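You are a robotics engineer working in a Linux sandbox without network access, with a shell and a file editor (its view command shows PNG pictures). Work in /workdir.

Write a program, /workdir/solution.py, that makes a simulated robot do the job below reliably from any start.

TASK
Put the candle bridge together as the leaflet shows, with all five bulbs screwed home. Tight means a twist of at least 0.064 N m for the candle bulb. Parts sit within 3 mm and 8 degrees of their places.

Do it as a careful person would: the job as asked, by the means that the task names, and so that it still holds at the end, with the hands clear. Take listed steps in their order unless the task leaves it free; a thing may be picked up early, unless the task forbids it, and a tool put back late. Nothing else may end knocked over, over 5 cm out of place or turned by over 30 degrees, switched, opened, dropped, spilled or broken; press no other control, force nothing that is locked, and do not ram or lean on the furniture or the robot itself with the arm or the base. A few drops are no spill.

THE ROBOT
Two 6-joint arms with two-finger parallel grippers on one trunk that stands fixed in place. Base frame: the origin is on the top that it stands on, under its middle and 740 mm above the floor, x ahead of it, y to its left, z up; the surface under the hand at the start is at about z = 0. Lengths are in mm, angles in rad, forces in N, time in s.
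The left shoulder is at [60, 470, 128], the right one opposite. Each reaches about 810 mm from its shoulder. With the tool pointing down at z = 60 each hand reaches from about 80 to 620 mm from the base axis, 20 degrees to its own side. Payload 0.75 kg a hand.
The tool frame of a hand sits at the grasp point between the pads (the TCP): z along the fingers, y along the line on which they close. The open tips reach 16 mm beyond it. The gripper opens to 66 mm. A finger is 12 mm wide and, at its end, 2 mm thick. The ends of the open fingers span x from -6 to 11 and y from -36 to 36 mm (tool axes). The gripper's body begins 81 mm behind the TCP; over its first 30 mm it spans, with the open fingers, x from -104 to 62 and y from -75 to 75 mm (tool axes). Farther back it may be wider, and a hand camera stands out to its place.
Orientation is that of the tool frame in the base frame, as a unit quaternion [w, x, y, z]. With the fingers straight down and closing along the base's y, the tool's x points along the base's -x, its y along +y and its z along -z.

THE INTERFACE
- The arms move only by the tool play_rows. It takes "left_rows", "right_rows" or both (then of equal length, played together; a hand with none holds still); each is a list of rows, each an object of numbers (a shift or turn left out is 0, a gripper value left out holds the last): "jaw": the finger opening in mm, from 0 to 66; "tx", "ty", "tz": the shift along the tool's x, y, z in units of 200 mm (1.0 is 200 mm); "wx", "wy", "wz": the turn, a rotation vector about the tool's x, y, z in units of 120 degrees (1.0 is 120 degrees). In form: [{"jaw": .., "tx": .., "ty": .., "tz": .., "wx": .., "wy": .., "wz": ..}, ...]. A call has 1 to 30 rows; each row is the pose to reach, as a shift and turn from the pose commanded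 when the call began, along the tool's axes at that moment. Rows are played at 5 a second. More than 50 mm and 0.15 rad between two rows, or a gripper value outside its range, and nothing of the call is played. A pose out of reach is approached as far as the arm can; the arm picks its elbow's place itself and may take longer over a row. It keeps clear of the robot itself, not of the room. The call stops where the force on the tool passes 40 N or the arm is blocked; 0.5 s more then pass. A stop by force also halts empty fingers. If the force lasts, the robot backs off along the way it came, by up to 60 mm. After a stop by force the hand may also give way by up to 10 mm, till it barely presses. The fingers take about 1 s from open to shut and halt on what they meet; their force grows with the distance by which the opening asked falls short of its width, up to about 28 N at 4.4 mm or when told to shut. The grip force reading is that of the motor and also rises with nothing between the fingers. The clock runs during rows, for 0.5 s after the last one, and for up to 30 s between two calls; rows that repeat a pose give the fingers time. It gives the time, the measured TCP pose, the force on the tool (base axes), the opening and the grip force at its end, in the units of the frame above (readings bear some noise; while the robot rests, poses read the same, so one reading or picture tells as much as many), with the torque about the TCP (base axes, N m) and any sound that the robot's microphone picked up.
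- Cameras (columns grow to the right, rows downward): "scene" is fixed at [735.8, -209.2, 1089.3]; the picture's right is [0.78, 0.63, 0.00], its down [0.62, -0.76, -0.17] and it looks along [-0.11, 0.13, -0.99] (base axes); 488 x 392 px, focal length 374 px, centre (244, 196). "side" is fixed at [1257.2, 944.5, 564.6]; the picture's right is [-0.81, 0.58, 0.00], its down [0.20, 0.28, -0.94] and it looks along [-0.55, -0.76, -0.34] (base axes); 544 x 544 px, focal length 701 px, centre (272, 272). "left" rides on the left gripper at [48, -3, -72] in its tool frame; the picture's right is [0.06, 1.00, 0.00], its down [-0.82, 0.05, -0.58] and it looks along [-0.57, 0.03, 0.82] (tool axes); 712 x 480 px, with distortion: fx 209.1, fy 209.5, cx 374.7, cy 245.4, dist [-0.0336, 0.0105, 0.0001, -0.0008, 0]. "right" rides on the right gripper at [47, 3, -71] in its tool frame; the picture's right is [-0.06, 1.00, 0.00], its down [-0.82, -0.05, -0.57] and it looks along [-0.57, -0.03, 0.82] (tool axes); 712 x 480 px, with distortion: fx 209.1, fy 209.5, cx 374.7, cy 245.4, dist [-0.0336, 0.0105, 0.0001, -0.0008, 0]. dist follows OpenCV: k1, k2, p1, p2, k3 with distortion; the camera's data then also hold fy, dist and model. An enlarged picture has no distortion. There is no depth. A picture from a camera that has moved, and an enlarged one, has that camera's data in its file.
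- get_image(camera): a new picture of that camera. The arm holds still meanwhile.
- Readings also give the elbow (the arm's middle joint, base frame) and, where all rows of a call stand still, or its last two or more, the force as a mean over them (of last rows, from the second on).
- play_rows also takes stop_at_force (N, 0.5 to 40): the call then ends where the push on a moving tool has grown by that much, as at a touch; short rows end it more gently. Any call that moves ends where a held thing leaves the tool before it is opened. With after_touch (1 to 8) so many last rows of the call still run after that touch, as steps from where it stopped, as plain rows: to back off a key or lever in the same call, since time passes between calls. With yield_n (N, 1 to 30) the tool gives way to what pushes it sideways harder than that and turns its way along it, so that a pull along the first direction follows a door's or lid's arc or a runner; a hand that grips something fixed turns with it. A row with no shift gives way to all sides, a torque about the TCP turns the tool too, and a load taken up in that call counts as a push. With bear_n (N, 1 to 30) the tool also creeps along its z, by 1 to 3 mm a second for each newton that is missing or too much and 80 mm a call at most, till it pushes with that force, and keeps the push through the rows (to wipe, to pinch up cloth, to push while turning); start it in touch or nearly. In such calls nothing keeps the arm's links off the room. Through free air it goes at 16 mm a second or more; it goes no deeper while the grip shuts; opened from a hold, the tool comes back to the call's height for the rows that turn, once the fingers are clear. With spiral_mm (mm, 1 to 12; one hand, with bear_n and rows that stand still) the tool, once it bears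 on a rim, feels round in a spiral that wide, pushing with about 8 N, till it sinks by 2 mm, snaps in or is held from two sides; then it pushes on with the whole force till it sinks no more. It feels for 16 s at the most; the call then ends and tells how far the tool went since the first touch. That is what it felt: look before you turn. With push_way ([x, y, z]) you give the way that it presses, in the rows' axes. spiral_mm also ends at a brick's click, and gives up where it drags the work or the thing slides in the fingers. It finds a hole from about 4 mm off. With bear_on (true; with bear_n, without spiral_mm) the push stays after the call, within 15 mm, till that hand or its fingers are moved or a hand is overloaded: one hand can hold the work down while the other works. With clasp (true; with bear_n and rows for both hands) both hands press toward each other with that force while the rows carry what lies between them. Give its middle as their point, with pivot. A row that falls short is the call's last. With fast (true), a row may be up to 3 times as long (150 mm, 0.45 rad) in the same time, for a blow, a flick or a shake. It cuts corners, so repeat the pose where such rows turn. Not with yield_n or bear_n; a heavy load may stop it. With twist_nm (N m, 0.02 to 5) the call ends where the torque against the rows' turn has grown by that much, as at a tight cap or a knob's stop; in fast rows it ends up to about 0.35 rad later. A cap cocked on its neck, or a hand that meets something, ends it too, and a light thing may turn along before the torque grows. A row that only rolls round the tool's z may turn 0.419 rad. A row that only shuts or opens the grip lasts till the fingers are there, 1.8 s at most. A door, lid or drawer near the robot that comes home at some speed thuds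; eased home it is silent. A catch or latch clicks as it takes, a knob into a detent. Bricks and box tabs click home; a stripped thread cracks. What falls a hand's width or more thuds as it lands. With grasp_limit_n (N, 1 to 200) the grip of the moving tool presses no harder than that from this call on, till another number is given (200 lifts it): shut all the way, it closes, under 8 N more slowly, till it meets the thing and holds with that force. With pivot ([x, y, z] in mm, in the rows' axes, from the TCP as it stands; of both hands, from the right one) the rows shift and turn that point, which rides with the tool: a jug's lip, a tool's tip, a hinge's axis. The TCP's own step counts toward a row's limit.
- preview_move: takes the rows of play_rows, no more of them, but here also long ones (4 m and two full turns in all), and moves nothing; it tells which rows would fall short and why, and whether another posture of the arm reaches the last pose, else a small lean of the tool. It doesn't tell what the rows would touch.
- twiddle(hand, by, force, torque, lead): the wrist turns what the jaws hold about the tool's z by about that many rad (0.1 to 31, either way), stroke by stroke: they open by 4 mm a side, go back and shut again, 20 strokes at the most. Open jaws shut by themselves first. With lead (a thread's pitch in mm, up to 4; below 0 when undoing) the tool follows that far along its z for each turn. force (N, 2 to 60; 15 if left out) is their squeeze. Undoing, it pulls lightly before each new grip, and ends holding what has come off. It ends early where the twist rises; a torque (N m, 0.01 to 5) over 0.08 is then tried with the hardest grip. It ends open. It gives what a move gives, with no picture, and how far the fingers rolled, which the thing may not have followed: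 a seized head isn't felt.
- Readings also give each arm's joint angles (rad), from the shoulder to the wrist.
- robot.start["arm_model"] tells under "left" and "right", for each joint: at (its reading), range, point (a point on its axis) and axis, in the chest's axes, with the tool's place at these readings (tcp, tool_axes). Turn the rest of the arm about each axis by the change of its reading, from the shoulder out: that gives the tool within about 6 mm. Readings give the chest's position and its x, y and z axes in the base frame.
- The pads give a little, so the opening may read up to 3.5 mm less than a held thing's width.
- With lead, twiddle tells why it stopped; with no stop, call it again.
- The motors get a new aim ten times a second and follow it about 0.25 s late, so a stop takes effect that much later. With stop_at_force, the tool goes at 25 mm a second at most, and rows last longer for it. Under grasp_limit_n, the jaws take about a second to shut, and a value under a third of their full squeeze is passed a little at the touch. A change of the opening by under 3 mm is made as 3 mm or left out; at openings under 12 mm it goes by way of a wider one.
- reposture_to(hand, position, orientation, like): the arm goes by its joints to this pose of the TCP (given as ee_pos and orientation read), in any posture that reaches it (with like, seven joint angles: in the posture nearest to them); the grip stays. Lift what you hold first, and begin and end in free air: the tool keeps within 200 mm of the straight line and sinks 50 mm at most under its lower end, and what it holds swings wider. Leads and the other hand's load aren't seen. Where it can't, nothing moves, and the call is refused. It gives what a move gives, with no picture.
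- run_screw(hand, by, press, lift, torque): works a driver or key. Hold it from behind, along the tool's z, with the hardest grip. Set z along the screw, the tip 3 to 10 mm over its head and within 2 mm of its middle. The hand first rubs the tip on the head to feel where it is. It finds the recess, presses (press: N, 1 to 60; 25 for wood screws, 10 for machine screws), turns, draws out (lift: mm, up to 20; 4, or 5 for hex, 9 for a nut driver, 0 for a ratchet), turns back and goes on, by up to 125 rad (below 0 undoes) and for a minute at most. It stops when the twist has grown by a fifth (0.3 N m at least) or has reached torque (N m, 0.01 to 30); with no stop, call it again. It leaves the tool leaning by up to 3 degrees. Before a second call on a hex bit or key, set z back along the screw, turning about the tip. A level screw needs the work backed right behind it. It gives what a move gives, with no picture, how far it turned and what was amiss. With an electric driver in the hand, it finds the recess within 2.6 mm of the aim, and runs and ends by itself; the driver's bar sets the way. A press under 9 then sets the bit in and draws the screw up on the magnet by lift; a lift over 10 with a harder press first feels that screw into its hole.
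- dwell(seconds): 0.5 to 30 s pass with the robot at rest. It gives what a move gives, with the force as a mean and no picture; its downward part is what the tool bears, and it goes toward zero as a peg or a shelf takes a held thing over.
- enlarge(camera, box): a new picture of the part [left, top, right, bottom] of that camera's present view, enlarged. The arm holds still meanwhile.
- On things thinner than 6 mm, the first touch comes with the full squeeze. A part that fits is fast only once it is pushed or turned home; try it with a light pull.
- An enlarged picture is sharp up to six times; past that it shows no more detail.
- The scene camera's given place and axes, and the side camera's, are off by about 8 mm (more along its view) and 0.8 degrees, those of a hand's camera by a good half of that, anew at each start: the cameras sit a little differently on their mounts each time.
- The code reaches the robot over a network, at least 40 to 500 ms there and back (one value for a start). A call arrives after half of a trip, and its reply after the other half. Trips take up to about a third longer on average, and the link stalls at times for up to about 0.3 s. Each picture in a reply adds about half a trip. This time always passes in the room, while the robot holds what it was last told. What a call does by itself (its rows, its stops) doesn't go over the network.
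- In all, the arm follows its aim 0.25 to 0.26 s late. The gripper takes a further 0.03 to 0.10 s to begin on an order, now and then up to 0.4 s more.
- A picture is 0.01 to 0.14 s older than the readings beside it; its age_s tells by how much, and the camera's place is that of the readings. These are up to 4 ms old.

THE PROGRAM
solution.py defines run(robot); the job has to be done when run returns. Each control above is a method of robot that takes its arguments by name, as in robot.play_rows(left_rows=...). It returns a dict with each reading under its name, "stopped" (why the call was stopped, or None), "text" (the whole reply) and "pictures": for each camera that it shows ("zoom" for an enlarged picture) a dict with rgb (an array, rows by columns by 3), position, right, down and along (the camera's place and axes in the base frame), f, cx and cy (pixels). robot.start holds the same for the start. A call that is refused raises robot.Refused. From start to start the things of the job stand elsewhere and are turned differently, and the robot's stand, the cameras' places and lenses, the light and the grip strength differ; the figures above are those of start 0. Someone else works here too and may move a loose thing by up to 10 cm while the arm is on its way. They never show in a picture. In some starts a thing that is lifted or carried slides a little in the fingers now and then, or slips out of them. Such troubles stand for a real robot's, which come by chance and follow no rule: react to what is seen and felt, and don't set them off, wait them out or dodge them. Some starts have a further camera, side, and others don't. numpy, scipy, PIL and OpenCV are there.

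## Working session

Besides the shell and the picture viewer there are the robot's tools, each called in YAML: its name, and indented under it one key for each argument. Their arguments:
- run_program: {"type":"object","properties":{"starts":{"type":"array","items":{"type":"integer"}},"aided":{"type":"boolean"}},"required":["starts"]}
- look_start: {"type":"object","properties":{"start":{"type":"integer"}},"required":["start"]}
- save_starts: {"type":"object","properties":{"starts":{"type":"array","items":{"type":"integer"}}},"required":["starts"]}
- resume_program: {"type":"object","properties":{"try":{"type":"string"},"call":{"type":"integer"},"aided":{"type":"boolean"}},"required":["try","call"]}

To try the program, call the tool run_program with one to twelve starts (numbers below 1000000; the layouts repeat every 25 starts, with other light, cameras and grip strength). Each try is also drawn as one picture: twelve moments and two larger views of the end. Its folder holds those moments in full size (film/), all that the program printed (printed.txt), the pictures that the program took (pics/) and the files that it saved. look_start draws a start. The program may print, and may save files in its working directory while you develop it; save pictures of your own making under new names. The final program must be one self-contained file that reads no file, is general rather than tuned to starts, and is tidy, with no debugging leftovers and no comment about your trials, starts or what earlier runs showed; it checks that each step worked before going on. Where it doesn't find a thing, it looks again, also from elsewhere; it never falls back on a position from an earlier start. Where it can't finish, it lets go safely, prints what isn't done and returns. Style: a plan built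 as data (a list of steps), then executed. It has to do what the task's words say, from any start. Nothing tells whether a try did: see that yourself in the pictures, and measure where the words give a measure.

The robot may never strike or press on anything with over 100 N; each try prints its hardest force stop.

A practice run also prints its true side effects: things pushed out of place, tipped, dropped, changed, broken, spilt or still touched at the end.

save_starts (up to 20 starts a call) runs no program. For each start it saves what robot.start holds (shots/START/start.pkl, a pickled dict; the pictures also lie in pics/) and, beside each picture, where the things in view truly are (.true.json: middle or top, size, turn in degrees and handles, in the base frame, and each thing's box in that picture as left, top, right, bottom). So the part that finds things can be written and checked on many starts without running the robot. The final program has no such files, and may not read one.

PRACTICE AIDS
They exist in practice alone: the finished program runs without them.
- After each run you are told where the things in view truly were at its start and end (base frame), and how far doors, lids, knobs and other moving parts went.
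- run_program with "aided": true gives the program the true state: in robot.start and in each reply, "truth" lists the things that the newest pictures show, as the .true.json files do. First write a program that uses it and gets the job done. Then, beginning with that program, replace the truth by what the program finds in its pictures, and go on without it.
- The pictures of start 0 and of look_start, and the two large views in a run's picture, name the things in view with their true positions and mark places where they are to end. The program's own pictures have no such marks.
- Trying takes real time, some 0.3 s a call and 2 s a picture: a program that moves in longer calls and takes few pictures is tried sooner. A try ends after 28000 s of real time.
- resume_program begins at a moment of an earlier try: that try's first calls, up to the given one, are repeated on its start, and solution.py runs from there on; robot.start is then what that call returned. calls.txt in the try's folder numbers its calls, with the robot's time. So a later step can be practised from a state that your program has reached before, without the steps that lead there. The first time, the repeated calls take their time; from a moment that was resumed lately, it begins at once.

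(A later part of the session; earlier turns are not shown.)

```bash
cd /workdir; wc -l src/*.py; cat src/a_geom.py src/d_arm.py
```

```text
   305 src/a_geom.py
    66 src/b_models.py
   281 src/c_vision.py
   243 src/d_arm.py
   103 src/e_scene.py
   326 src/f_parts.py
   100 src/g_world.py
   353 src/h_plan.py
   503 src/i_job.py
    48 src/j_run.py
  2328 total
import itertools
from collections import Counter, namedtuple

import cv2
import numpy as np
from scipy.ndimage import gaussian_filter
from scipy.spatial import ConvexHull
from scipy.spatial.transform import Rotation

cv2.setNumThreads(1)

# Lengths are in mm and angles in rad; a pose is a 4 x 4 matrix.
UP = np.array([0.0, 0.0, 1.0])
DEG = np.pi / 180


# ---------------------------------------------------------------- geometry

def unit(v):
    v = np.asarray(v, float)
    return v / (np.linalg.norm(v, axis=-1, keepdims=True) + 1e-12)


def dist(a, b=0.0):
    return float(np.linalg.norm(np.subtract(a, b)))


def angle_between(a, b):
    return float(np.arccos(np.clip(unit(a) @ unit(b), -1, 1)))


def turn(vector):
    return cv2.Rodrigues(np.asarray(vector, float).reshape(3, 1))[0]


def turn_vector(R):
    return Rotation.from_matrix(R).as_rotvec()


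def rot_about(k, angle):
    """Turns about the k-th axis, for one angle or an array of them."""
    i, j = (k + 1) % 3, (k + 2) % 3
    R = np.zeros(np.shape(angle) + (3, 3))
    R[..., k, k], R[..., i, i], R[..., j, j] = 1, np.cos(angle), np.cos(angle)
    R[..., j, i], R[..., i, j] = np.sin(angle), -np.sin(angle)
    return R


def rot_y(angle):
    return rot_about(1, angle)


def rot_z(angle):
    return rot_about(2, angle)


def pose(R=np.eye(3), p=(0, 0, 0)):
    T = np.zeros(np.broadcast_shapes(np.shape(R)[:-2], np.shape(p)[:-1]) + (4, 4))
    T[..., :3, :3], T[..., :3, 3], T[..., 3, 3] = R, p, 1
    return T


def inverse(T):
    R = np.swapaxes(T[..., :3, :3], -1, -2)
    return pose(R, -(R @ T[..., :3, 3:])[..., 0])


def apply(T, X):
    return np.asarray(X, float) @ T[:3, :3].T + T[:3, 3]


def shifted(T, by):
    return pose(T[..., :3, :3], T[..., :3, 3] + by)


def nudged(T, twist, about=None):
    """T shifted by twist[:3] and turned by twist[3:] about a point (its own origin if none)."""
    about = T[:3, 3] if about is None else about
    R = turn(twist[3:])
    return pose(R @ T[:3, :3], about + R @ (T[:3, 3] - about) + twist[:3])


def twist_between(A, B):
    turned = turn_vector(B[..., :3, :3] @ np.swapaxes(A[..., :3, :3], -1, -2))
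    return np.concatenate([B[..., :3, 3] - A[..., :3, 3], turned], -1)


def axis_pose(p, axis, towards=(1.0, 0.0, 1.3)):
    """Poses at p whose z is the axis and whose x points towards a direction as nearly as it can."""
    z = unit(axis)
    y = unit(np.cross(z, towards) + 1e-9 * np.cross(z, (0.3, 0.9, 0.2)))
    return pose(np.stack([np.cross(y, z), y, z], -1), p)


def turn_onto(a, b):
    """The least rotation vector that takes direction a to direction b."""
    return unit(np.cross(a, b)) * angle_between(a, b)


# ---------------------------------------------------------------- shapes

RED, BRASS, GREEN, WHITE, GLASS, WOOD, DARK, PLAIN = range(8)


class Block:
    """A box between two corners; its bevelled edges may each show SLACK off their places."""

    SLACK = 0.35

    def __init__(self, low, high, paint, foot_edges=True):
        self.low, self.high = np.array(low, float), np.array(high, float)
        self.paint, self.foot_edges = paint, foot_edges
        self.centre, self.half = (self.low + self.high) / 2, (self.high - self.low) / 2
        self.radius = dist(self.half)
        self.corners = self.centre + self.half * np.array(list(itertools.product((-1, 1), repeat=3)))

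    def clearance(self, X):
        d = np.abs(X - self.centre) - self.half
        return np.linalg.norm(np.maximum(d, 0), axis=-1) + np.minimum(d.max(-1), 0)

    def hides(self, eye, X):
        ray = X - eye
        ray = np.where(np.abs(ray) < 1e-9, 1e-9, ray)
        a, b = (self.low + 0.3 - eye) / ray, (self.high - 0.3 - eye) / ray
        enter, leave = np.minimum(a, b).max(1), np.maximum(a, b).min(1)
        return (enter < leave) & (enter < 1) & (leave > 0)

    def outline(self, eye, step):
        """Points on the edges that face the eye: place, tangent, a direction off the body, paint."""
        out = []
        for k in range(3):
            i, j = (k + 1) % 3, (k + 2) % 3
            n = max(2, int(2 * self.half[k] / step))
            along = ((np.arange(n) + 0.5) / n * 2 - 1) * (self.half[k] - 1)
            for si, sj in itertools.product((-1, 1), repeat=2):
                off = np.zeros(3)
                off[i], off[j] = si, sj
                middle = self.centre + off * self.half
                if (off * (eye - middle)).max() <= 0 or (off[2] < 0 and not self.foot_edges):
                    continue
                row = np.zeros((n, 10))
                row[:, :3], row[:, 3 + k], row[:, 6:9], row[:, 9] = middle, 1, off, self.paint
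                row[:, k] += along
                out.append(row)
        return np.vstack(out)


class Lathe:
    """A turned body; the profile runs anticlockwise in (radius, height): (r, h, paint to the next, crease)."""

    CELL, RIM, SLACK = 0.25, 30.0, 0.06

    def __init__(self, profile):
        self.profile = np.array(profile, float)
        rh = self.profile[:, :2]
        self.run = np.roll(rh, -1, 0) - rh
        self.normal = unit(np.c_[self.run[:, 1], -self.run[:, 0]])
        self.r, self.bottom, self.top = rh[:, 0].max(), rh[:, 1].min(), rh[:, 1].max()
        self.centre = np.array([0, 0, (self.bottom + self.top) / 2])
        self.radius = float(np.hypot(self.r, (self.top - self.bottom) / 2))
        ring = np.exp(1j * np.arange(12) * np.pi / 6)
        self.corners = np.array([(r * z.real, r * z.imag, h) for r, h in rh for z in ring])
        grid = np.stack(np.meshgrid(np.arange(0, self.r + self.RIM, self.CELL),
                                    np.arange(self.bottom - self.RIM, self.top + self.RIM, self.CELL),
                                    indexing='ij'), -1)
        gap, inside = np.full(grid.shape[:2], np.inf), np.zeros(grid.shape[:2], bool)
        for a, run in zip(rh, self.run):
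            if a[0] == 0 and run[0] == 0:
                continue
            d = grid - a
            t = np.clip(d @ run / (run @ run), 0, 1)
            gap = np.minimum(gap, np.linalg.norm(d - t[..., None] * run, axis=-1))
            if run[1]:
                spans = (d[..., 1] >= 0) != (d[..., 1] >= run[1])
                inside ^= spans & (d[..., 0] < d[..., 1] * run[0] / run[1])
        self.field = np.where(inside, -gap, gap).astype(np.float32)

    def clearance(self, X):
        i = np.hypot(X[..., 0], X[..., 1]) / self.CELL + 0.5
        j = (X[..., 2] - self.bottom + self.RIM) / self.CELL + 0.5
        rows, cols = self.field.shape
        return self.field[np.minimum(i, rows - 1).astype(int), np.clip(j, 0, cols - 1).astype(int)]

    def hides(self, eye, X):
        length = np.linalg.norm(X - eye, axis=1)
        ray = (X - eye) / length[:, None]
        nearest = ray @ (self.centre - eye)
        chord = self.radius ** 2 - dist(self.centre, eye) ** 2 + nearest ** 2
        hidden = np.zeros(len(X), bool)
        k = np.nonzero(chord > 0)[0]
        if len(k):
            half = np.sqrt(chord[k])
            start, end = nearest[k] - half, np.minimum(nearest[k] + half, length[k] - 0.5)
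            t = start[:, None] + (end - start)[:, None] * np.linspace(0, 1, 40)
            depth = self.clearance(eye + ray[k, None] * t[..., None]).min(1)
            hidden[k] = (depth < -0.3) & (end > start) & (end > 0)
        return hidden

    def outline(self, eye, step):
        """Points on the silhouette and the creases: place, tangent, a direction off the body, paint."""
        reach, bearing = np.hypot(eye[0], eye[1]) + 1e-9, np.arctan2(eye[1], eye[0])
        out = []
        for k, (r, h, paint, crease) in enumerate(self.profile):
            (dr, dh), (nr, nh) = self.run[k], self.normal[k]
            grazing = (nr * r - nh * (eye[2] - h)) / (nr * reach) if nr > 0.05 else 2
            if abs(grazing) < 1:
                n = max(1, int(np.hypot(dr, dh) / step))
                t = (np.arange(n) + 0.5) / n
                for a in bearing + np.arccos(grazing) * np.array([-1, 1]):
                    c, s = np.cos(a), np.sin(a)
                    rest = np.tile([dr * c, dr * s, dh, nr * c, nr * s, nh, paint], (n, 1))
                    out.append(np.c_[(r + dr * t) * c, (r + dr * t) * s, h + dh * t, rest])
            if r:
                n = max(12, int(2 * np.pi * r / step))
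                a = bearing + (np.arange(n) + 0.5) * 2 * np.pi / n
                c, s, one = np.cos(a), np.sin(a), np.ones(n)
                before, after = (m[0] * (reach * np.cos(a - bearing) - r) + m[1] * (eye[2] - h) > 0
                                 for m in (self.normal[k - 1], self.normal[k]))
                mr, mh = self.normal[k - 1] + self.normal[k]
                paints = np.where(after, paint, self.profile[k - 1, 2])
                ring = np.c_[r * c, r * s, h * one, -s, c, 0 * one, mr * c, mr * s, mh * one, paints]
                out.append(ring[before | after if crease else before != after])
        out = np.vstack(out)
        return out[~self.hides(eye, out[:, :3])]

    def skin(self, step):
        """Points spread evenly over the surface: place, normal, paint."""
        out = []
        for (r, h, paint, _), (dr, dh), (nr, nh) in zip(self.profile, self.run, self.normal):
            n = max(1, round(np.hypot(dr, dh) / step))
            for t in (np.arange(n) + 0.5) / n if r or dr else ():
                m = max(3, round(2 * np.pi * (r + dr * t) * np.hypot(dr, dh) / n / step ** 2))
                a = (np.arange(m) + len(out) * 0.382) * 2 * np.pi / m
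                c, s, one = np.cos(a), np.sin(a), np.ones(m)
                out.append(np.c_[(r + dr * t) * c, (r + dr * t) * s, (h + dh * t) * one, nr * c, nr * s, nh * one,
                                 paint * one])
        return np.vstack(out)


class Bore:
    """The mouth of a hole in a level face."""

    SLACK = 0.15

    def __init__(self, r):
        self.r = self.radius = r
        self.centre = np.zeros(3)

    def clearance(self, X):
        return np.full(X.shape[:-1], np.inf)

    def hides(self, eye, X):
        return np.zeros(len(X), bool)

    def outline(self, eye, step):
        n = max(14, int(2 * np.pi * self.r / step))
        a = np.arange(n) * 2 * np.pi / n
        c, s, zero = np.cos(a), np.sin(a), np.zeros(n)
        return np.c_[self.r * c, self.r * s, zero, -s, c, zero, c, s, zero, zero + DARK]


class Hull:
    """The convex hull of some points."""

    def __init__(self, points):
        self.corners = np.array(points, float)
        self.planes = np.unique(ConvexHull(self.corners).equations.round(4), axis=0)
        self.centre = (self.corners.min(0) + self.corners.max(0)) / 2
        self.radius = np.linalg.norm(self.corners - self.centre, axis=1).max()

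    def clearance(self, X):
        return (X @ self.planes[:, :3].T + self.planes[:, 3]).max(-1)

    def hides(self, eye, X):
        start, rate = self.planes[:, :3] @ eye + self.planes[:, 3], (X - eye) @ self.planes[:, :3].T
        t = -start / np.where(np.abs(rate) < 1e-9, 1e-9, rate)
        enter, leave = np.where(rate < 0, t, 0).max(1), np.where(rate >= 0, t, 1).min(1)
        return np.maximum(enter, 0) < np.minimum(leave, 1)


def placed(solids, T):
    """Solids are (shape, pose) pairs."""
    return [(shape, T @ own) for shape, own in solids]


def clearance(solids, X):
    gap = np.full(X.shape[:-1], np.inf)
    for shape, T in solids:
        gap = np.minimum(gap, shape.clearance(apply(inverse(T), X)))
    return gap


def hidden(solids, eye, X):
    out = np.zeros(len(X), bool)
    if not len(X):
        return out
    rays = unit(X - eye)
    for shape, T in solids:
        centre = apply(T, shape.centre) - eye
        k = np.nonzero(~out & (centre @ centre - (rays @ centre) ** 2 < shape.radius ** 2))[0]
        if len(k):
            back = inverse(T)
            out[k] = shape.hides(apply(back, eye), apply(back, X[k]))
    return out



# ---------------------------------------------------------------- the arms

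UPPER_ARM, ELBOW_OFFSET, FOREARM, HAND = 305.85, 0.19596, 300.0, 199.7
JOINT_LOW = np.array([-2.6, -1.2, 0.42, -2.9, 0.25, -2.95])
JOINT_HIGH = np.array([2.6, 1.17, 2.9, 2.9, 2.13, 2.95])
# A joint comes to rest SAG beyond its command, less PLAY in the direction that it last moved.
SAG = np.array([0.0, 8.5, 9.5, 0.0, -0.5, 0.0]) / 1000
PLAY = np.array([4.6, 11.5, 8.5, 2.5, 3.0, 5.6]) / 1000
# What may be amiss in an arm: joint zeros, the camera's shift and turn on its mount, the foot's shift and tilt.
AMISS = np.array([0.02, 0.012, 0.012] + [0.025] * 3 + [3.5] * 3 + [0.006] * 3 + [20, 20, 3] + [0.005] * 2)
POSE_NOISE = np.diag([0.25] * 3 + [0.0008] * 3) ** 2
WIDE_OPEN = 66.0


class Mishap(Exception):
    """Something did not go as planned."""


def chain(q):
    """Elbow, wrist and tool pose for joint angles (... x 6), reckoned from the shoulder."""
    waist = rot_z(q[..., 0])
    elbow = (waist @ rot_y(q[..., 1] + ELBOW_OFFSET))[..., 2] * UPPER_ARM
    forearm = waist @ rot_y(q[..., 1] + q[..., 2])
    wrist = elbow + forearm[..., 2] * FOREARM
    R = forearm @ rot_z(q[..., 3]) @ rot_y(q[..., 4]) @ rot_z(q[..., 5])
    return elbow, wrist, pose(R, wrist + R[..., 2] * HAND)


def unchain(T):
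    """Joint angles for tool poses (... x 4 x 4) reckoned from the shoulder; the arm is stretched if too short."""
    x, y, z = np.moveaxis(T[..., :3, 3] - T[..., :3, 2] * HAND, -1, 0)
    bend = np.arccos(np.clip((x * x + y * y + z * z - UPPER_ARM ** 2 - FOREARM ** 2) / (2 * UPPER_ARM * FOREARM), -1, 1))
    lean = np.arctan2(np.hypot(x, y), z) - np.arctan2(FOREARM * np.sin(bend), UPPER_ARM + FOREARM * np.cos(bend))
    waist = np.arctan2(y, x)
    M = np.swapaxes(rot_z(waist) @ rot_y(lean + bend), -1, -2) @ T[..., :3, :3]
    return np.stack([waist, lean - ELBOW_OFFSET, bend + ELBOW_OFFSET, np.arctan2(M[..., 1, 2], M[..., 0, 2]),
                     np.arccos(np.clip(M[..., 2, 2], -1, 1)), np.arctan2(M[..., 2, 1], -M[..., 2, 0])], -1)


def within_limits(q):
    return ((q > JOINT_LOW) & (q < JOINT_HIGH)).all(-1)


def tool_axes(bearing, tilt, roll):
    """A tool that points down, tilted towards a bearing; with no roll its camera is on the near, lower side."""
    return rot_z(bearing) @ rot_y(np.pi - np.asarray(tilt)) @ rot_z(roll)


def paced(path, step=32.0, swing=0.12):
    """A joint path cut anew into rows that start and end gently."""
    fine = np.vstack([np.linspace(a, b, 12, endpoint=False) for a, b in zip(path, path[1:])] + [path[-1:]])
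    T = chain(fine)[2]
    moves = twist_between(T[:-1], T[1:])
    effort = np.max([np.linalg.norm(moves[:, :3], axis=1) / step, np.linalg.norm(moves[:, 3:], axis=1) / swing,
                     np.abs(np.diff(fine, axis=0)).max(1) / 0.14], 0)
    done = np.r_[0, np.cumsum(effort + 1e-9)]
    if done[-1] < 2:
        marks = np.linspace(0, done[-1], int(done[-1] * 2) + 2)[1:]
    else:
        marks = np.r_[np.linspace(0.4, done[-1] - 0.7, int(done[-1] - 1.1) + 2), done[-1] - 0.2, done[-1]]
    return np.stack([np.interp(marks, done, fine[:, j]) for j in range(6)], 1)


class Arm:
    """One arm with its camera. Poses are true ones: the arm learns from pictures what is amiss in its readings."""

    def __init__(self, robot, side):
        self.robot, self.side = robot, side
        self.outward = 1.0 if side == 'left' else -1.0
        self.shoulder = np.array([60.0, 470 * self.outward, 128.0])
        self.read(robot.start)
        picture = robot.start['pictures'][side]
        self.read_mount = inverse(shifted(chain(self.q)[2], self.shoulder)) @ camera_pose(picture)
        self.focal, self.middle = picture['f'], np.array([picture['cx'], picture['cy']])
        self.size = np.array(picture['rgb'].shape[1::-1], float)
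        self.balance = np.ones(3)
        self.command, self.owed = self.q - SAG * 0.6, np.zeros(3)
        self.jaw, self.held = WIDE_OPEN, None
        self.forget()

    def forget(self):
        self.sightings, self.amiss, self.doubt = [], np.zeros(len(AMISS)), np.eye(len(AMISS))
        self.calibrated = False
        self.zeros, self.mount, self.foot = self.build(self.amiss)

    def read(self, reply):
        w, x, y, z = reply[self.side + '_orientation']
        R = Rotation.from_quat([x, y, z, w]).as_matrix()
        self.q = unchain(pose(R, np.array(reply[self.side + '_ee_pos']) - self.shoulder))
        self.opening, self.reply = reply[self.side + '_opening'], reply

    def build(self, amiss):
        e = amiss * AMISS
        return e[:6], nudged(self.read_mount, e[6:12]), pose(turn([e[15], e[16], 0]), self.shoulder + e[12:15])

    def tool_at(self, q):
        return self.foot @ chain(q + self.zeros)[2]

    def joints_for(self, T):
        return unchain(inverse(self.foot) @ T) - self.zeros

    @property
    def tool(self):
        return self.tool_at(self.q)

    @property
    def camera(self):
        return self.tool @ self.mount

    def camera_slopes(self, q):
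        """The camera's poses at some joint angles, and their twists with each thing amiss (N x 6 x 17)."""
        cameras = self.tool_at(q) @ self.mount
        slopes = []
        for change in 0.01 * np.eye(len(AMISS)):
            zeros, mount, foot = self.build(self.amiss + change)
            slopes.append(twist_between(cameras, foot @ chain(q + zeros)[2] @ mount) / 0.01)
        return cameras, np.stack(slopes, -1)

    def learn(self, camera, cov):
        """Take in where the camera truly is at the present joint angles."""
        self.sightings.append((self.q, camera, np.linalg.inv(2 * cov + POSE_NOISE)))
        q, seen, weights = (np.array(column) for column in zip(*self.sightings))
        trust = np.ones(len(q))
        for _ in range(3):
            cameras, A = self.camera_slopes(q)
            misses = twist_between(cameras, seen)
            WA = weights @ A * trust[:, None, None]
            self.doubt = np.linalg.inv(np.einsum('nik,nil->kl', A, WA) + np.eye(len(AMISS)))
            step = self.doubt @ (np.einsum('nik,ni->k', WA, misses) - self.amiss)
            misses -= A @ step
            trust = 1 / (1 + (np.einsum('ni,nij,nj->n', misses, weights, misses) / 25) ** 2)
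            self.amiss = self.amiss + step
            self.zeros, self.mount, self.foot = self.build(self.amiss)

    def camera_spread(self):
        """The twists, as columns, by which the camera may be off its reckoned pose."""
        A = self.camera_slopes(self.q[None])[1][0]
        return np.linalg.cholesky(A @ self.doubt @ A.T + 4 * POSE_NOISE)

    def look(self, zoom, at=None):
        """A view from the hand's camera, enlarged about a point; by default about the middle of its upper half."""
        centre = self.middle * (1, 0.5)
        if at is not None:
            local = apply(inverse(self.camera), at)
            centre = self.middle + self.focal * local[:2] / max(local[2], 1.0)
        corner = np.clip(centre - self.size / zoom / 2, 0, self.size - self.size / zoom)
        box = [int(round(x)) for x in (*corner, *(corner + self.size / zoom))]
        picture = self.robot.enlarge(camera=self.side, box=box)['pictures']['zoom']
        self.q = unchain(shifted(camera_pose(picture) @ inverse(self.read_mount), -self.shoulder))
        return view_of(picture, self.camera, self.balance)

    def send(self, commands, **options):
        """Play commanded joint angles as rows."""
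        for first in range(0, len(commands), 30):
            part = commands[first:first + 30]
            steps = twist_between(pose(), inverse(chain(self.command)[2]) @ chain(part)[2])
            steps /= [200] * 3 + [120 * DEG] * 3
            rows = [dict(zip(('tx', 'ty', 'tz', 'wx', 'wy', 'wz'), map(float, s)), jaw=self.jaw) for s in steps]
            self.read(self.robot.play_rows(**{self.side + '_rows': rows}, **options))
            self.command = part[-1]
            if self.reply['stopped']:
                self.command = self.q - SAG
                raise Mishap(f"the {self.side} arm was stopped: {self.reply['stopped']}")

    def play(self, rows, touching=False, **options):
        """Go through joint angles, leading each joint by its play; in free air the command is then reckoned anew."""
        commands, rest, command = [], self.q, self.command
        for q in rows:
            moving = np.abs(q - rest) > 0.0004
            command = np.where(moving, q - SAG + PLAY * np.sign(q - rest), command)
            rest = np.where(moving, q, rest)
            commands.append(command)
        far, self.owed = np.abs(rows[-1] - self.q) > 0.05, np.zeros(3)
        self.send(np.array(commands), **options)
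        if not touching:
            self.command = self.command + np.where(far, 0.6, 0.4) * (self.q - rest)

    def follow(self, path, step=32.0, **options):
        self.play(paced(np.vstack([self.q, path]), step), **options)

    def line(self, start, end):
        """Joint angles along a straight way between two tool poses."""
        twist = twist_between(start, end)
        n = int(max(dist(twist[:3]) / 12, dist(twist[3:]) / 0.08)) + 1
        return self.joints_for(np.array([nudged(start, twist * k / n) for k in range(1, n + 1)]))

    def slide(self, T, step=20.0, **options):
        self.follow(self.line(self.tool, T), step, **options)

    def settle(self, T, tolerance=(1.0, 1.0, 1.5), point=(0, 0, 0), tries=6):
        """Bring a point of the tool to where it is at the pose T; gives the miss."""
        miss = apply(self.tool, point) - apply(T, point)
        for _ in range(tries):
            if dist(miss / tolerance) < 1 and dist(twist_between(self.tool, T)[3:]) < 0.02:
                break
            self.slide(T)
            miss = apply(self.tool, point) - apply(T, point)
        return miss

    def inch(self, by):
        """Shift the command alone, so that sliding joints slide on; the waist, being at rest, is led by its play."""
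        change = self.joints_for(shifted(self.tool, by)) - self.q
        command, way = self.command + change, np.sign(change[0])
        if abs(change[0]) > 0.0005:
            lead = np.clip(way * (self.command[0] - self.q[0]), PLAY[0], PLAY[0] + 0.003)
            command[0] = self.q[0] + change[0] + way * lead
        self.send(np.linspace(self.command, command, 3)[1:])

    def ease(self, point, goal, way, step, gate, tolerance=0.9):
        """Bring a point of the tool to a goal in short steps, or as far as it goes freely; gives the distance left.

        The point is steered onto the straight way by the time that it is as far from the goal as the gate."""
        for _ in range(36):
            here = apply(self.tool, point)
            left, behind = (goal - here) @ way, self.owed @ way
            if left < 0.5 or behind > 5.5:
                break
            aside, strain = goal - here - left * way, self.owed - behind * way
            forward = min(left, step) * np.clip(2 - dist(aside) / (tolerance + 0.25 * abs(left - gate)), 0.25, 1)
            wanted = strain + 0.7 * aside
            by = forward * way + wanted * min(1, 4 / (dist(wanted) + 1e-9)) - strain
            self.inch(by)
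            moved = apply(self.tool, point) - here
            self.owed = (self.owed + by - moved) * (0.75 if dist(moved) > 0.5 * dist(by) else 1)
        return (goal - apply(self.tool, point)) @ way

    def relax(self):
        """After easing down, take the strain off the joints, so that the hand stays put while its fingers move."""
        command = self.command + self.joints_for(shifted(self.tool, 2.5 * UP - self.owed)) - self.q
        command[0], self.owed = self.q[0], np.zeros(3)
        self.send(command[None])

    def grip(self, jaw, force=200):
        self.jaw = float(np.clip(jaw, 0, WIDE_OPEN))
        self.send(self.command[None], grasp_limit_n=force)
        return self.opening

    def spread_fingers(self):
        """Have the fingers open wide with the next move, unless they hold something."""
        if not self.held:
            self.jaw = WIDE_OPEN
```

```bash
cd /workdir; cat src/i_job.py
```

```text
# ---------------------------------------------------------------- the skills

PITCH = 1.8
NEAR = 35.0
# Views of the bridge from which an arm learns its errors: a place in the bridge's frame, then tilt, roll and swing.
LESSONS = (((-20, 150, 230), 10, 0, 0), ((0, 110, 230), 25, 70, 0), ((-10, 60, 240), 35, 150, 0),
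           ((10, 180, 200), 20, -80, -50), ((-40, 120, 220), 35, -20, 45), ((0, 100, 220), 15, -150, 0),
           ((-20, 200, 170), 45, 0, -20))
FAR_CORNERS = ((330, 0), (620, 0), (380, -540), (620, -540), (380, 540), (620, 540))
SEARCH_PLACES = ((480, 250), (360, 150), (610, 130), (360, 340), (540, 370), (680, 280), (450, 520), (640, 500),
                 (360, 20), (580, 10), (220, 330))
# Where to try next when a part does not go in: along the camera's bearing, and across it.
PROBES = ((0, 0), (0, 0), (1.2, 0), (-1.2, 0), (0, 1.0), (0, -1.0))


def reaching(arm, p, tilt=0, roll=0, swing=0):
    bearing = np.arctan2(p[1] - arm.shoulder[1], p[0] - arm.shoulder[0])
    return pose(tool_axes(bearing + swing * arm.outward * DEG, tilt * DEG, roll * DEG), p)


def parking(arm):
    return reaching(arm, (260, 660 * arm.outward, 290))


def apart(A, B):
    """How far apart two level poses put the ends of a long fixture."""
    return max(dist(apply(A, end)[:2], apply(B, end)[:2]) for end in ((0, 200, 0), (0, -200, 0)))


class Job:
    """Looking, carrying and screwing, with what is known so far."""

    def __init__(self, robot):
        self.robot, self.arms = robot, [Arm(robot, side) for side in ('left', 'right')]
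        self.world = self.scene_pose = None
        self.parked, self.stale, self.shaken = set(), True, False

    # ------------------------------------------------------------ moving

    def go(self, arm, T, without=()):
        """Bring a hand to a pose along a clear way, with the other one parked."""
        for other in self.arms:
            if other is not arm:
                self.park(other)
        self.travel(arm, T, without)

    def travel(self, arm, T, without=()):
        legs = route(Room(self.world, without), arm, T)
        if not legs:
            raise Mishap(f'no clear way for the {arm.side} arm')
        self.parked.discard(arm)
        arm.play(np.vstack([paced(leg, step) for leg, step in zip(legs, (22, 32, 18)) if len(leg) > 1]))

    def park(self, arm):
        if arm not in self.parked:
            if self.world:
                self.travel(arm, parking(arm))
            else:
                arm.follow(arm.joints_for(parking(arm))[None])
            self.parked.add(arm)

    def hover(self, arm, tool):
        self.go(arm, clear_above(Room(self.world), arm, shifted(tool, -65 * tool[:3, 2]), 3))

    def recover(self):
        """After a mishap: notice what has left a hand, and let go of anything that is not being carried."""
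        for arm in self.arms:
            if arm.held and arm.grip(0, arm.held.squeeze) < arm.held.width - 6:
                arm.held, self.stale = None, True
            if not arm.held and arm.jaw == 0:
                arm.grip(arm.opening + 10)
        self.shaken = False

    def withdraw(self):
        """Lay down what a hand holds, and take both hands away."""
        for arm in self.arms:
            if arm.held:
                arm.held.seat = arm.held.spot = None
                self.put(arm)
            self.park(arm)

    # ------------------------------------------------------------ looking

    def survey(self):
        """Find the fixtures and the loose parts with the scene camera."""
        for arm in self.arms:
            self.park(arm)
        view = scene_mosaic(self.robot, self.scene_pose)
        fixtures = find_fixtures(view, self.world is None)
        if not fixtures:
            raise Mishap('the bridge is not in sight')
        if self.world:
            moved = {name: T for name, T in fixtures.items() if apart(T, self.world.fixtures[name]) > 5}
            self.world.adopt(moved)
            for arm in self.arms if 'bridge' in moved else ():
                arm.calibrated = False
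        else:
            self.world, self.scene_pose = World(fixtures), view.T
        for name in ('rack', 'stand'):
            self.world.update(view, fixtures[name][:3, 3] - (40, 0, 0), 250, phantoms=self.world.phantoms)
        for x, y in FAR_CORNERS:
            around = np.array([x, y, 0.0])
            if self.world.short_of() or any(dist(part.centre, around) < 150 for part in self.world.loose()):
                self.world.update(view, around, 170, phantoms=self.world.phantoms)
        self.stale = False

    def search(self, kind):
        """Look about with the hands' cameras until a loose part of a kind is found."""
        for arm in self.arms if kind in STAND_HOLES else self.arms[::-1]:
            for x, y in SEARCH_PLACES:
                at = np.array([x, y * arm.outward, 10.0])
                if self.look_from_afar(arm, at):
                    self.world.update(arm.look(1.6, at), at, 120, self.in_the_way(arm))
                if self.world.loose(kind):
                    return
        self.world.phantoms.clear()

    def look_from_afar(self, arm, at, aside=0.0):
        arm.spread_fingers()
        T = viewpoint(Room(self.world), arm, at, self.world.solids('bridge', 'leaflet'), aside)
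        if T is not None:
            self.go(arm, T)
        return T is not None

    @staticmethod
    def in_the_way(arm):
        held = [(arm.held.part.shape, arm.tool @ arm.held.grip)] if arm.held else []
        return fingers(arm.tool, arm.opening) + held

    def fit_bridge(self, arm, view, about, spread):
        """The bridge's pose as one picture shows it."""
        T = self.world.fixtures['bridge']
        screens = self.in_the_way(arm) + self.world.solids('leaflet')
        parts = [part.solid for part in self.world.parts if clearance(self.world.solids('bridge')[:1], part.centre) < 160]
        for search in (True, False):
            change = T @ inverse(self.world.fixtures['bridge'])
            fit = fit_edges(view, placed(BRIDGE, T), about, spread, screens + placed(parts, change), search)
            T = fit.moved(T)
        return T, fit

    def calibrate(self, arm):
        """Learn what is amiss in an arm's readings from views of the bridge."""
        arm.forget()
        arm.spread_fingers()
        bridge = self.world.fixtures['bridge']
        for place, tilt, roll, swing in LESSONS:
            T = reaching(arm, apply(bridge, np.multiply(place, (1, arm.outward, 1))), tilt, roll, swing)
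            self.go(arm, shifted(clear_above(Room(self.world), arm, shifted(T, -15 * UP)), 15 * UP))
            view = arm.look(1.6)
            if not arm.sightings:
                known = self.world.solids(*FIXTURES) + self.in_the_way(arm)
                view.balance = arm.balance = grey_balance(view, known)
            seen, fit = self.fit_bridge(arm, view, view.eye.copy(), arm.camera_spread() * 1.5 + spread_of(0.5, 0.002))
            if fit.found > 0.5 and fit.count > 250:
                arm.learn(bridge @ inverse(seen) @ view.T, fit.cov)
        arm.calibrated = len(arm.sightings) >= 5
        if not arm.calibrated:
            self.stale = True
            raise Mishap(f'the {arm.side} camera did not find the bridge')

    def find_bridge(self, arm, view, at):
        """The bridge's pose about a point of it, if it is seen; what is known of it follows if it has moved."""
        for shift, angle in ((1.5, 0.006), (8.0, 0.03)):
            T, fit = self.fit_bridge(arm, view, at, spread_of((shift, shift, 1.0), (0.004, 0.004, angle)))
            if fit.found > 0.45 and fit.least > 0.25:
                if fit.count > 250 and apart(T, self.world.fixtures['bridge']) > 1.5:
                    self.world.adopt({'bridge': level_pose(T)})
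                return T
        return None

    def need_bridge(self, arm, view, at):
        T = self.find_bridge(arm, view, at)
        if T is None:
            self.stale, arm.calibrated = True, False
            raise Mishap('the bridge is not where it was')
        return T

    def fit_part(self, view, shape, T, spread, screens):
        centre = apply(T, shape.centre)
        fit = fit_edges(view.around(centre, shape.radius + 12, 0.15), [(shape, T)], centre, spread, screens, blur=1.2)
        return fit.moved(T), fit

    def pinpoint(self, arm, view, part):
        """Fit a loose part to its edges; says whether they are there."""
        others = [other.solid for other in self.world.parts if other is not part and dist(other.centre, part.centre) < 90]
        screens = self.in_the_way(arm) + others + self.world.solids('bridge', 'rack', 'stand')
        spread = spread_of((1.5, 1.5, 1.2), 0.04) if part.exact else spread_of((2.5, 2.5, 2.0), 0.09)
        T, fit = self.fit_part(view, part.shape, part.T, spread, screens)
        part.exact = fit.found > 0.42
        if part.exact:
            part.T = T
        return part.exact

    def check_grip(self, arm, view, screens=()):
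        """See how the part lies in the hand."""
        carry, R = arm.held, np.kron(np.eye(2), arm.tool[:3, :3])
        for scale in (1.0, 3.0):
            spread = R @ spread_of((1.5 * scale, 0.7, 1.5 * scale), (0.03, 0.08 * scale, 0.03))
            T, fit = self.fit_part(view, carry.part.shape, arm.tool @ carry.grip, spread,
                                   fingers(arm.tool, arm.opening) + list(screens))
            if fit.found > 0.42:
                carry.grip = inverse(arm.tool) @ T
                return True
        return False

    def check_seats(self, arm, view, parts):
        """Compare parts on the bridge with their places; one that is seen to sit badly counts as loose again."""
        bridge = self.find_bridge(arm, view, parts[0].centre)
        for part in parts if bridge is not None else ():
            others = [other.solid for other in self.world.parts if other is not part and dist(other.centre, part.centre) < 130]
            change = bridge @ inverse(self.world.fixtures['bridge'])
            due, screens = change @ part.T, self.in_the_way(arm) + others + placed(BRIDGE, bridge)
            T, fit = self.fit_part(view, part.shape, due, spread_of((0.8, 0.8, 1.2), 0.025), screens)
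            if fit.count >= 25:
                part.checked = fit.found > 0.4 and dist(T[:3, 3], due[:3, 3]) < 2.8 and angle_between(T[:3, 2], UP) < 7 * DEG
                part.doubts = 0 if part.checked else part.doubts + 1
            if not part.seated and fit.found > 0.4:
                part.T, part.exact = inverse(change) @ T, True

    def inspect(self, kind):
        """Look at every seated part of a kind that has not been seen in its place."""
        for aside, part in itertools.product((0.0, 1.6, -1.6, 3.1), self.world.seated(kind)):
            at = part.centre + (0.6 * part.shape.r + 5) * directions(np.pi / 2, np.pi + aside)
            arm = self.arms[int(part.centre[1] < 0)]
            if not part.checked and self.look_from_afar(arm, at, aside):
                unchecked = [other for other in self.world.seated(kind) if other is not part and not other.checked]
                self.check_seats(arm, arm.look(1.8, part.centre), [part] + unchecked)
        for part in self.world.seated(kind):
            if not part.checked and part.doubts >= 2:
                self.world.drop(part)
                self.stale = True
            part.checked = True

    # ------------------------------------------------------------ carrying

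    def follow_part(self, carry, part):
        """Move a planned grip along with a part that was seen anew; says whether it still serves."""
        planned, T = carry.tool @ carry.grip, part.T
        if part.kind == 'sleeve' and T[:3, 2] @ planned[:3, 2] < 0:
            T = T @ pose(rot_y(np.pi), (0, 0, part.shape.top))
        if dist(T[:3, 3], planned[:3, 3]) > 12 or angle_between(T[:3, 2], planned[:3, 2]) > 10 * DEG:
            return False
        tools = np.array([nudged(carried_along(carry.tool, planned, T), np.r_[0, 0, 0, T[:3, 2] * a], T[:3, 3])
                          for a in np.array([0, 2, -2, 4, -4, 8, -8]) * DEG])
        cost, jaws = judge(Room(self.world, [part]), carry.arm, tools, carry.width, 12.0)
        k = np.argmin(cost + 0.01 * np.arange(len(tools)))
        carry.part, carry.tool, carry.jaw = part, tools[k], jaws[k]
        return cost[k] < np.inf

    def find_again(self, arm, part):
        """The part that a hovering hand sees where one was thought to be."""
        view, was = arm.look(2, part.centre), part.centre
        if part.spot:
            self.find_bridge(arm, view, was)
        if (part.exact or part.spot) and self.pinpoint(arm, view, part):
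            return part
        if part.spot:
            self.world.drop(part)
        self.world.update(view, was, 70, self.in_the_way(arm))
        found = min(self.world.loose(part.kind), key=lambda other: dist(other.centre, was), default=None)
        if not found or dist(found.centre, was) > 25:
            self.world.phantoms.append(part)
            self.stale = True
            raise Mishap(f'a {part.kind} is not where it was')
        self.pinpoint(arm, view, found)
        return found

    def take(self, carry):
        """Look at a part from afar and from near, grip it and lift it; leaves it be if it lies otherwise than planned."""
        arm = carry.arm
        arm.spread_fingers()
        self.hover(arm, carry.tool)
        part = self.find_again(arm, carry.part)
        part.failures += 0.3
        if not self.follow_part(carry, part):
            return
        arm.jaw = float(carry.jaw)
        self.go(arm, arm.tool_at(column(arm, carry.tool)[4]))
        if not (self.pinpoint(arm, arm.look(3, part.centre), part) and self.follow_part(carry, part)):
            part.failures += 0.7
            return
        arm.jaw, start, goal = float(carry.jaw), raised(carry.tool, 22), apply(carry.tool, PAD)
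        part.failures, part.exact = part.failures + 2, False
        arm.slide(start, 8)
        if arm.ease(PAD, goal, unit(goal - apply(start, PAD)), 5, 8, 1.2) > 3.5:
            raise Mishap(f'the fingers do not get round a {part.kind}')
        arm.relax()
        opening = arm.grip(0, carry.squeeze)
        if not -5 < opening - carry.width < 1.5:
            raise Mishap(f'the grip on a {part.kind} reads {opening} mm')
        carry.grip, arm.held = inverse(arm.tool) @ carry.tool @ carry.grip, carry
        self.world.drop(part)
        arm.follow(column(arm, arm.tool)[1:4], 9)
        self.check_grip(arm, arm.look(2.5, apply(arm.tool @ carry.grip, part.shape.centre)))

    def put(self, arm):
        """Bring the held part to its spot, or to the best one that its true grip allows."""
        carry = arm.held
        carry.failures += 1
        if carry.failures > 3:
            carry.seat = carry.spot = None
        planner = Planner(self.world, self.arms, carry.part.kind, carry.seat)
        spot, tool, jaw = planner.leave(carry) or self.any_rest(arm)
        if not spot.fixture:
            self.set_down(arm, spot, tool, jaw)
        elif self.insert(arm, spot, tool, jaw, planner.room):
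            part = self.let_go(arm, jaw, spot.pose(self.world, spot.at_rest))
            part.spot, part.seated = spot, spot is carry.seat
            arm.follow(column(arm, arm.tool)[1:6], 14)
            self.check_seats(arm, arm.look(1.8, part.centre), [part])

    def any_rest(self, arm):
        """A pose in which the hand can let go of its part just over the table, however the part lies in it."""
        room, carry = Room(self.world), arm.held
        spot = min(table_spots(self.world, room, carry.part.kind, True), key=lambda spot: dist(spot.mouth, arm.shoulder))
        tool = reaching(arm, spot.mouth * (1, 1, 0))
        tool[2, 3] = max(18, 1 - apply(tool @ carry.grip, carry.part.shape.corners)[:, 2].min())
        T = tool @ carry.grip
        return Spot(carry.part.kind, None, T[:3, 3], axis=T[:3, 2]), tool, min(carry.width + 20, WIDE_OPEN)

    def let_go(self, arm, jaw, T):
        arm.relax()
        part, arm.held = Part(arm.held.part.kind, T), None
        self.world.parts.append(part)
        arm.grip(jaw)
        return part

    def set_down(self, arm, spot, tool, jaw):
        """Lower the held part onto the table and let go."""
        carry, T = arm.held, spot.pose(self.world, 0)
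        self.go(arm, shifted(tool, 25 * UP))
        self.check_grip(arm, arm.look(2.5, apply(arm.tool @ carry.grip, carry.part.shape.centre)))
        tool = carried_along(tool, tool @ carry.grip, T)
        tool[2, 3] += max(0, 2 - Room.points(arm, arm.joints_for(tool)[None], jaw)[0, :, 2].min())
        arm.slide(shifted(tool, 10 * UP), 6)
        arm.ease(PAD, apply(tool, PAD) - 1.5 * UP, -UP, 3, 0, 3)
        self.let_go(arm, jaw, T)
        arm.follow(column(arm, arm.tool)[1:4], 9)

    def insert(self, arm, spot, tool, jaw, room):
        """Line the held part up over a hole or post, feel it in and lower it; gives up if its grip no longer serves."""
        carry, kind = arm.held, spot.kind
        mouth = spot.pose(self.world, 0)[:3, 3]

        def look():
            view = arm.look(1.8, (mouth + apply(arm.tool, PAD)) / 2)
            if not self.check_grip(arm, view, self.world.solids('bridge')):
                raise Mishap(f'the {kind} is not seen in the hand')
            return view

        def at_depth(depth):
            return carried_along(tool, tool @ carry.grip, pose(p=mouth - depth * UP))

        def depth_now():
            return mouth[2] - (arm.tool @ carry.grip)[2, 3]

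        def deepest():
            depths = np.linspace(spot.let_go, spot.at_rest + (1 if kind in STAND_HOLES else -4), 10)
            way = arm.joints_for(np.array([at_depth(depth) for depth in depths]))
            roomy = (room.cost(arm, way, jaw) < 0.5) & within_limits(way)
            return depths[max(np.argmin(np.r_[roomy, False]) - 1, 0)]

        self.hover(arm, at_depth(-ABOVE))
        mouth = apply(self.need_bridge(arm, look(), mouth), spot.mouth)
        self.go(arm, at_depth(-ABOVE - 2))
        for probe in PROBES:
            mouth = apply(self.need_bridge(arm, look(), mouth), spot.mouth)
            mouth += rot_z(np.arctan2(*(mouth - arm.camera[:3, 3])[1::-1])) @ (*probe, 0)
            if judge(room, arm, at_depth(min(spot.let_go, 7))[None], carry.width - 4, 10.0)[0][0] == np.inf:
                return False
            arm.slide(at_depth(-9), 4)
            arm.ease(carry.grip[:3, 3], mouth - 5 * UP, -UP, 2, 5)
            look()
            if depth_now() > 2.2:
                height, depth = apply(inverse(carry.grip), PAD)[2], deepest()
                if kind != 'bulb':
                    arm.ease(apply(carry.grip, height * UP), mouth + (height - depth) * UP, -UP, 2 + depth / 8, 0, 1.5)
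                if depth_now() > spot.enough:
                    return True
            arm.slide(shifted(arm.tool, (depth_now() + 8) * UP), 8)
            arm.slide(at_depth(-ABOVE - 10), 8)
            arm.slide(at_depth(-ABOVE - 2), 8)
        raise Mishap(f'the {kind} does not go in')

    def plan_carry(self, seat):
        """The next carry towards filling a seat: of a part for it, or of one that is in the way."""
        world, parts = self.world, self.world.loose(seat.kind)
        carry = Planner(world, self.arms, seat.kind, seat).first_carry(parts) if world.is_free(seat) else None
        if carry:
            carry.seat = seat
            return carry
        marks = [part.centre for part in parts] + [seat.pose(world, 0)[:3, 3]]
        gaps = {other: min(dist(other.centre, mark) or np.inf for mark in marks) for other in world.loose()}
        for other in sorted(gaps, key=gaps.get)[:4]:
            if not carry and gaps[other] < 120 and Planner(world, self.arms, seat.kind, seat, [other]).first_carry(parts):
                carry = Planner(world, self.arms, other.kind).first_carry([other])
        return carry

    def fill(self, seat):
        """One move towards filling a seat."""
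        for arm in self.arms:
            if arm.held:
                return self.put(arm)
        if not self.world.loose(seat.kind):
            self.survey()
        if not self.world.loose(seat.kind):
            self.search(seat.kind)
        carry = self.plan_carry(seat)
        if not carry:
            for part in self.world.loose(seat.kind):
                self.look_closer(part)
            raise Mishap(f'no {seat.kind} can be taken')
        return self.take(carry)

    def look_closer(self, part):
        arm, was = self.arms[int(part.centre[1] < 0)], part.centre
        part.failures += 1
        if self.look_from_afar(arm, was + 8 * UP, part.failures * 1.3):
            view = arm.look(2, was)
            for found in self.world.update(view, was, 70, self.in_the_way(arm)):
                self.pinpoint(arm, view, found)

    # ------------------------------------------------------------ screwing

    def bulb_depth(self, arm, bulb):
        """The mouth of a bulb's socket, and how deep the bulb is in it."""
        view = arm.look(1.8, bulb.T[:3, 3])
        bridge = self.need_bridge(arm, view, bulb.T[:3, 3])
        mouth = apply(bridge, bulb.spot.mouth)
        T = bridge @ inverse(self.world.fixtures['bridge']) @ bulb.T
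        T, fit = self.fit_part(view, bulb.shape, T, spread_of((0.3, 0.3, 1.5), 0.02),
                               self.in_the_way(arm) + placed(BRIDGE, bridge))
        if fit.found < 0.35:
            self.world.drop(bulb)
            self.stale = True
            raise Mishap('a bulb is not in its socket')
        depth = mouth[2] - T[2, 3]
        bulb.T = bulb.spot.pose(self.world, depth)
        return mouth, depth

    def screw(self, seat):
        """Turn a bulb clockwise, stroke by stroke, until it has stopped sinking and the pads have slipped round it."""
        bulb = self.world.in_seat(seat)
        stroke = longest_stroke(Room(self.world, [bulb]), self.arms, seat.pose(self.world, BULB_HOME))
        if not stroke:
            raise Mishap('no hand can turn the bulb')
        arm, grip, start, arc = stroke
        start += np.arctan2(self.world.fixtures['bridge'][1, 0], self.world.fixtures['bridge'][0, 0])

        def tools(turns, depths):
            return pose(rot_z(start - turns), mouth - np.multiply.outer(depths, UP)) @ inverse(grip)

        mouth, arm.jaw = seat.pose(self.world, 0)[:3, 3], SCREW_JAW
        self.go(arm, raised(tools(0.0, 0.0), NEAR))
        mouth, depth = self.bulb_depth(arm, bulb)
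        turned, history = 0.0, []
        while turned < 45:
            arm.settle(tools(0.0, depth), (1.5, 1.5, 2), PAD, 2)
            mouth, depth = self.bulb_depth(arm, bulb)
            earlier = [(turned - then, depth - was) for then, was in history if turned - then > 2.8]
            if earlier and depth > BULB_HOME - 1.2 and earlier[-1][1] < 0.35 * earlier[-1][0] * PITCH / (2 * np.pi):
                bulb.tight = bulb.checked = True
                break
            history.append((turned, depth))
            turns = np.linspace(0, min(arc, max(BULB_HOME - depth, 0) * 2 * np.pi / PITCH + 2.9), 40)
            arm.settle(tools(0.0, depth), (0.7, 0.7, 1.2), grip[:3, 3], 4)
            if abs(arm.grip(0, SCREW_SQUEEZE) - 16.5) > 3:
                raise Mishap('the fingers missed the bulb')
            depths = np.minimum(depth + turns * PITCH / (2 * np.pi), max(depth, BULB_HOME))
            arm.play(paced(arm.joints_for(tools(turns, depths + 0.7))), touching=True)
            turned += turns[-1]
            arm.grip(SCREW_JAW)
            depth = depths[-1]
            arm.play(paced(arm.joints_for(tools(turns[::-1], np.full(len(turns), depth)))))
        arm.follow(column(arm, arm.tool)[1:6], 14)
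        if not bulb.tight:
            raise Mishap('the bulb does not go home')

    # ------------------------------------------------------------ what is done

    def is_steady(self):
        return not self.shaken

    def is_surveyed(self):
        return not self.stale

    @staticmethod
    def is_calibrated(arm):
        return arm.calibrated

    def is_filled(self, seat):
        return bool(self.world and self.world.in_seat(seat))

    def is_tight(self, seat):
        return self.is_filled(seat) and self.world.in_seat(seat).tight

    def is_inspected(self, kind):
        return all(self.is_filled(seat) and self.world.in_seat(seat).checked for seat in SEATS[kind])

    def is_withdrawn(self):
        return all(arm in self.parked and not arm.held for arm in self.arms)
```

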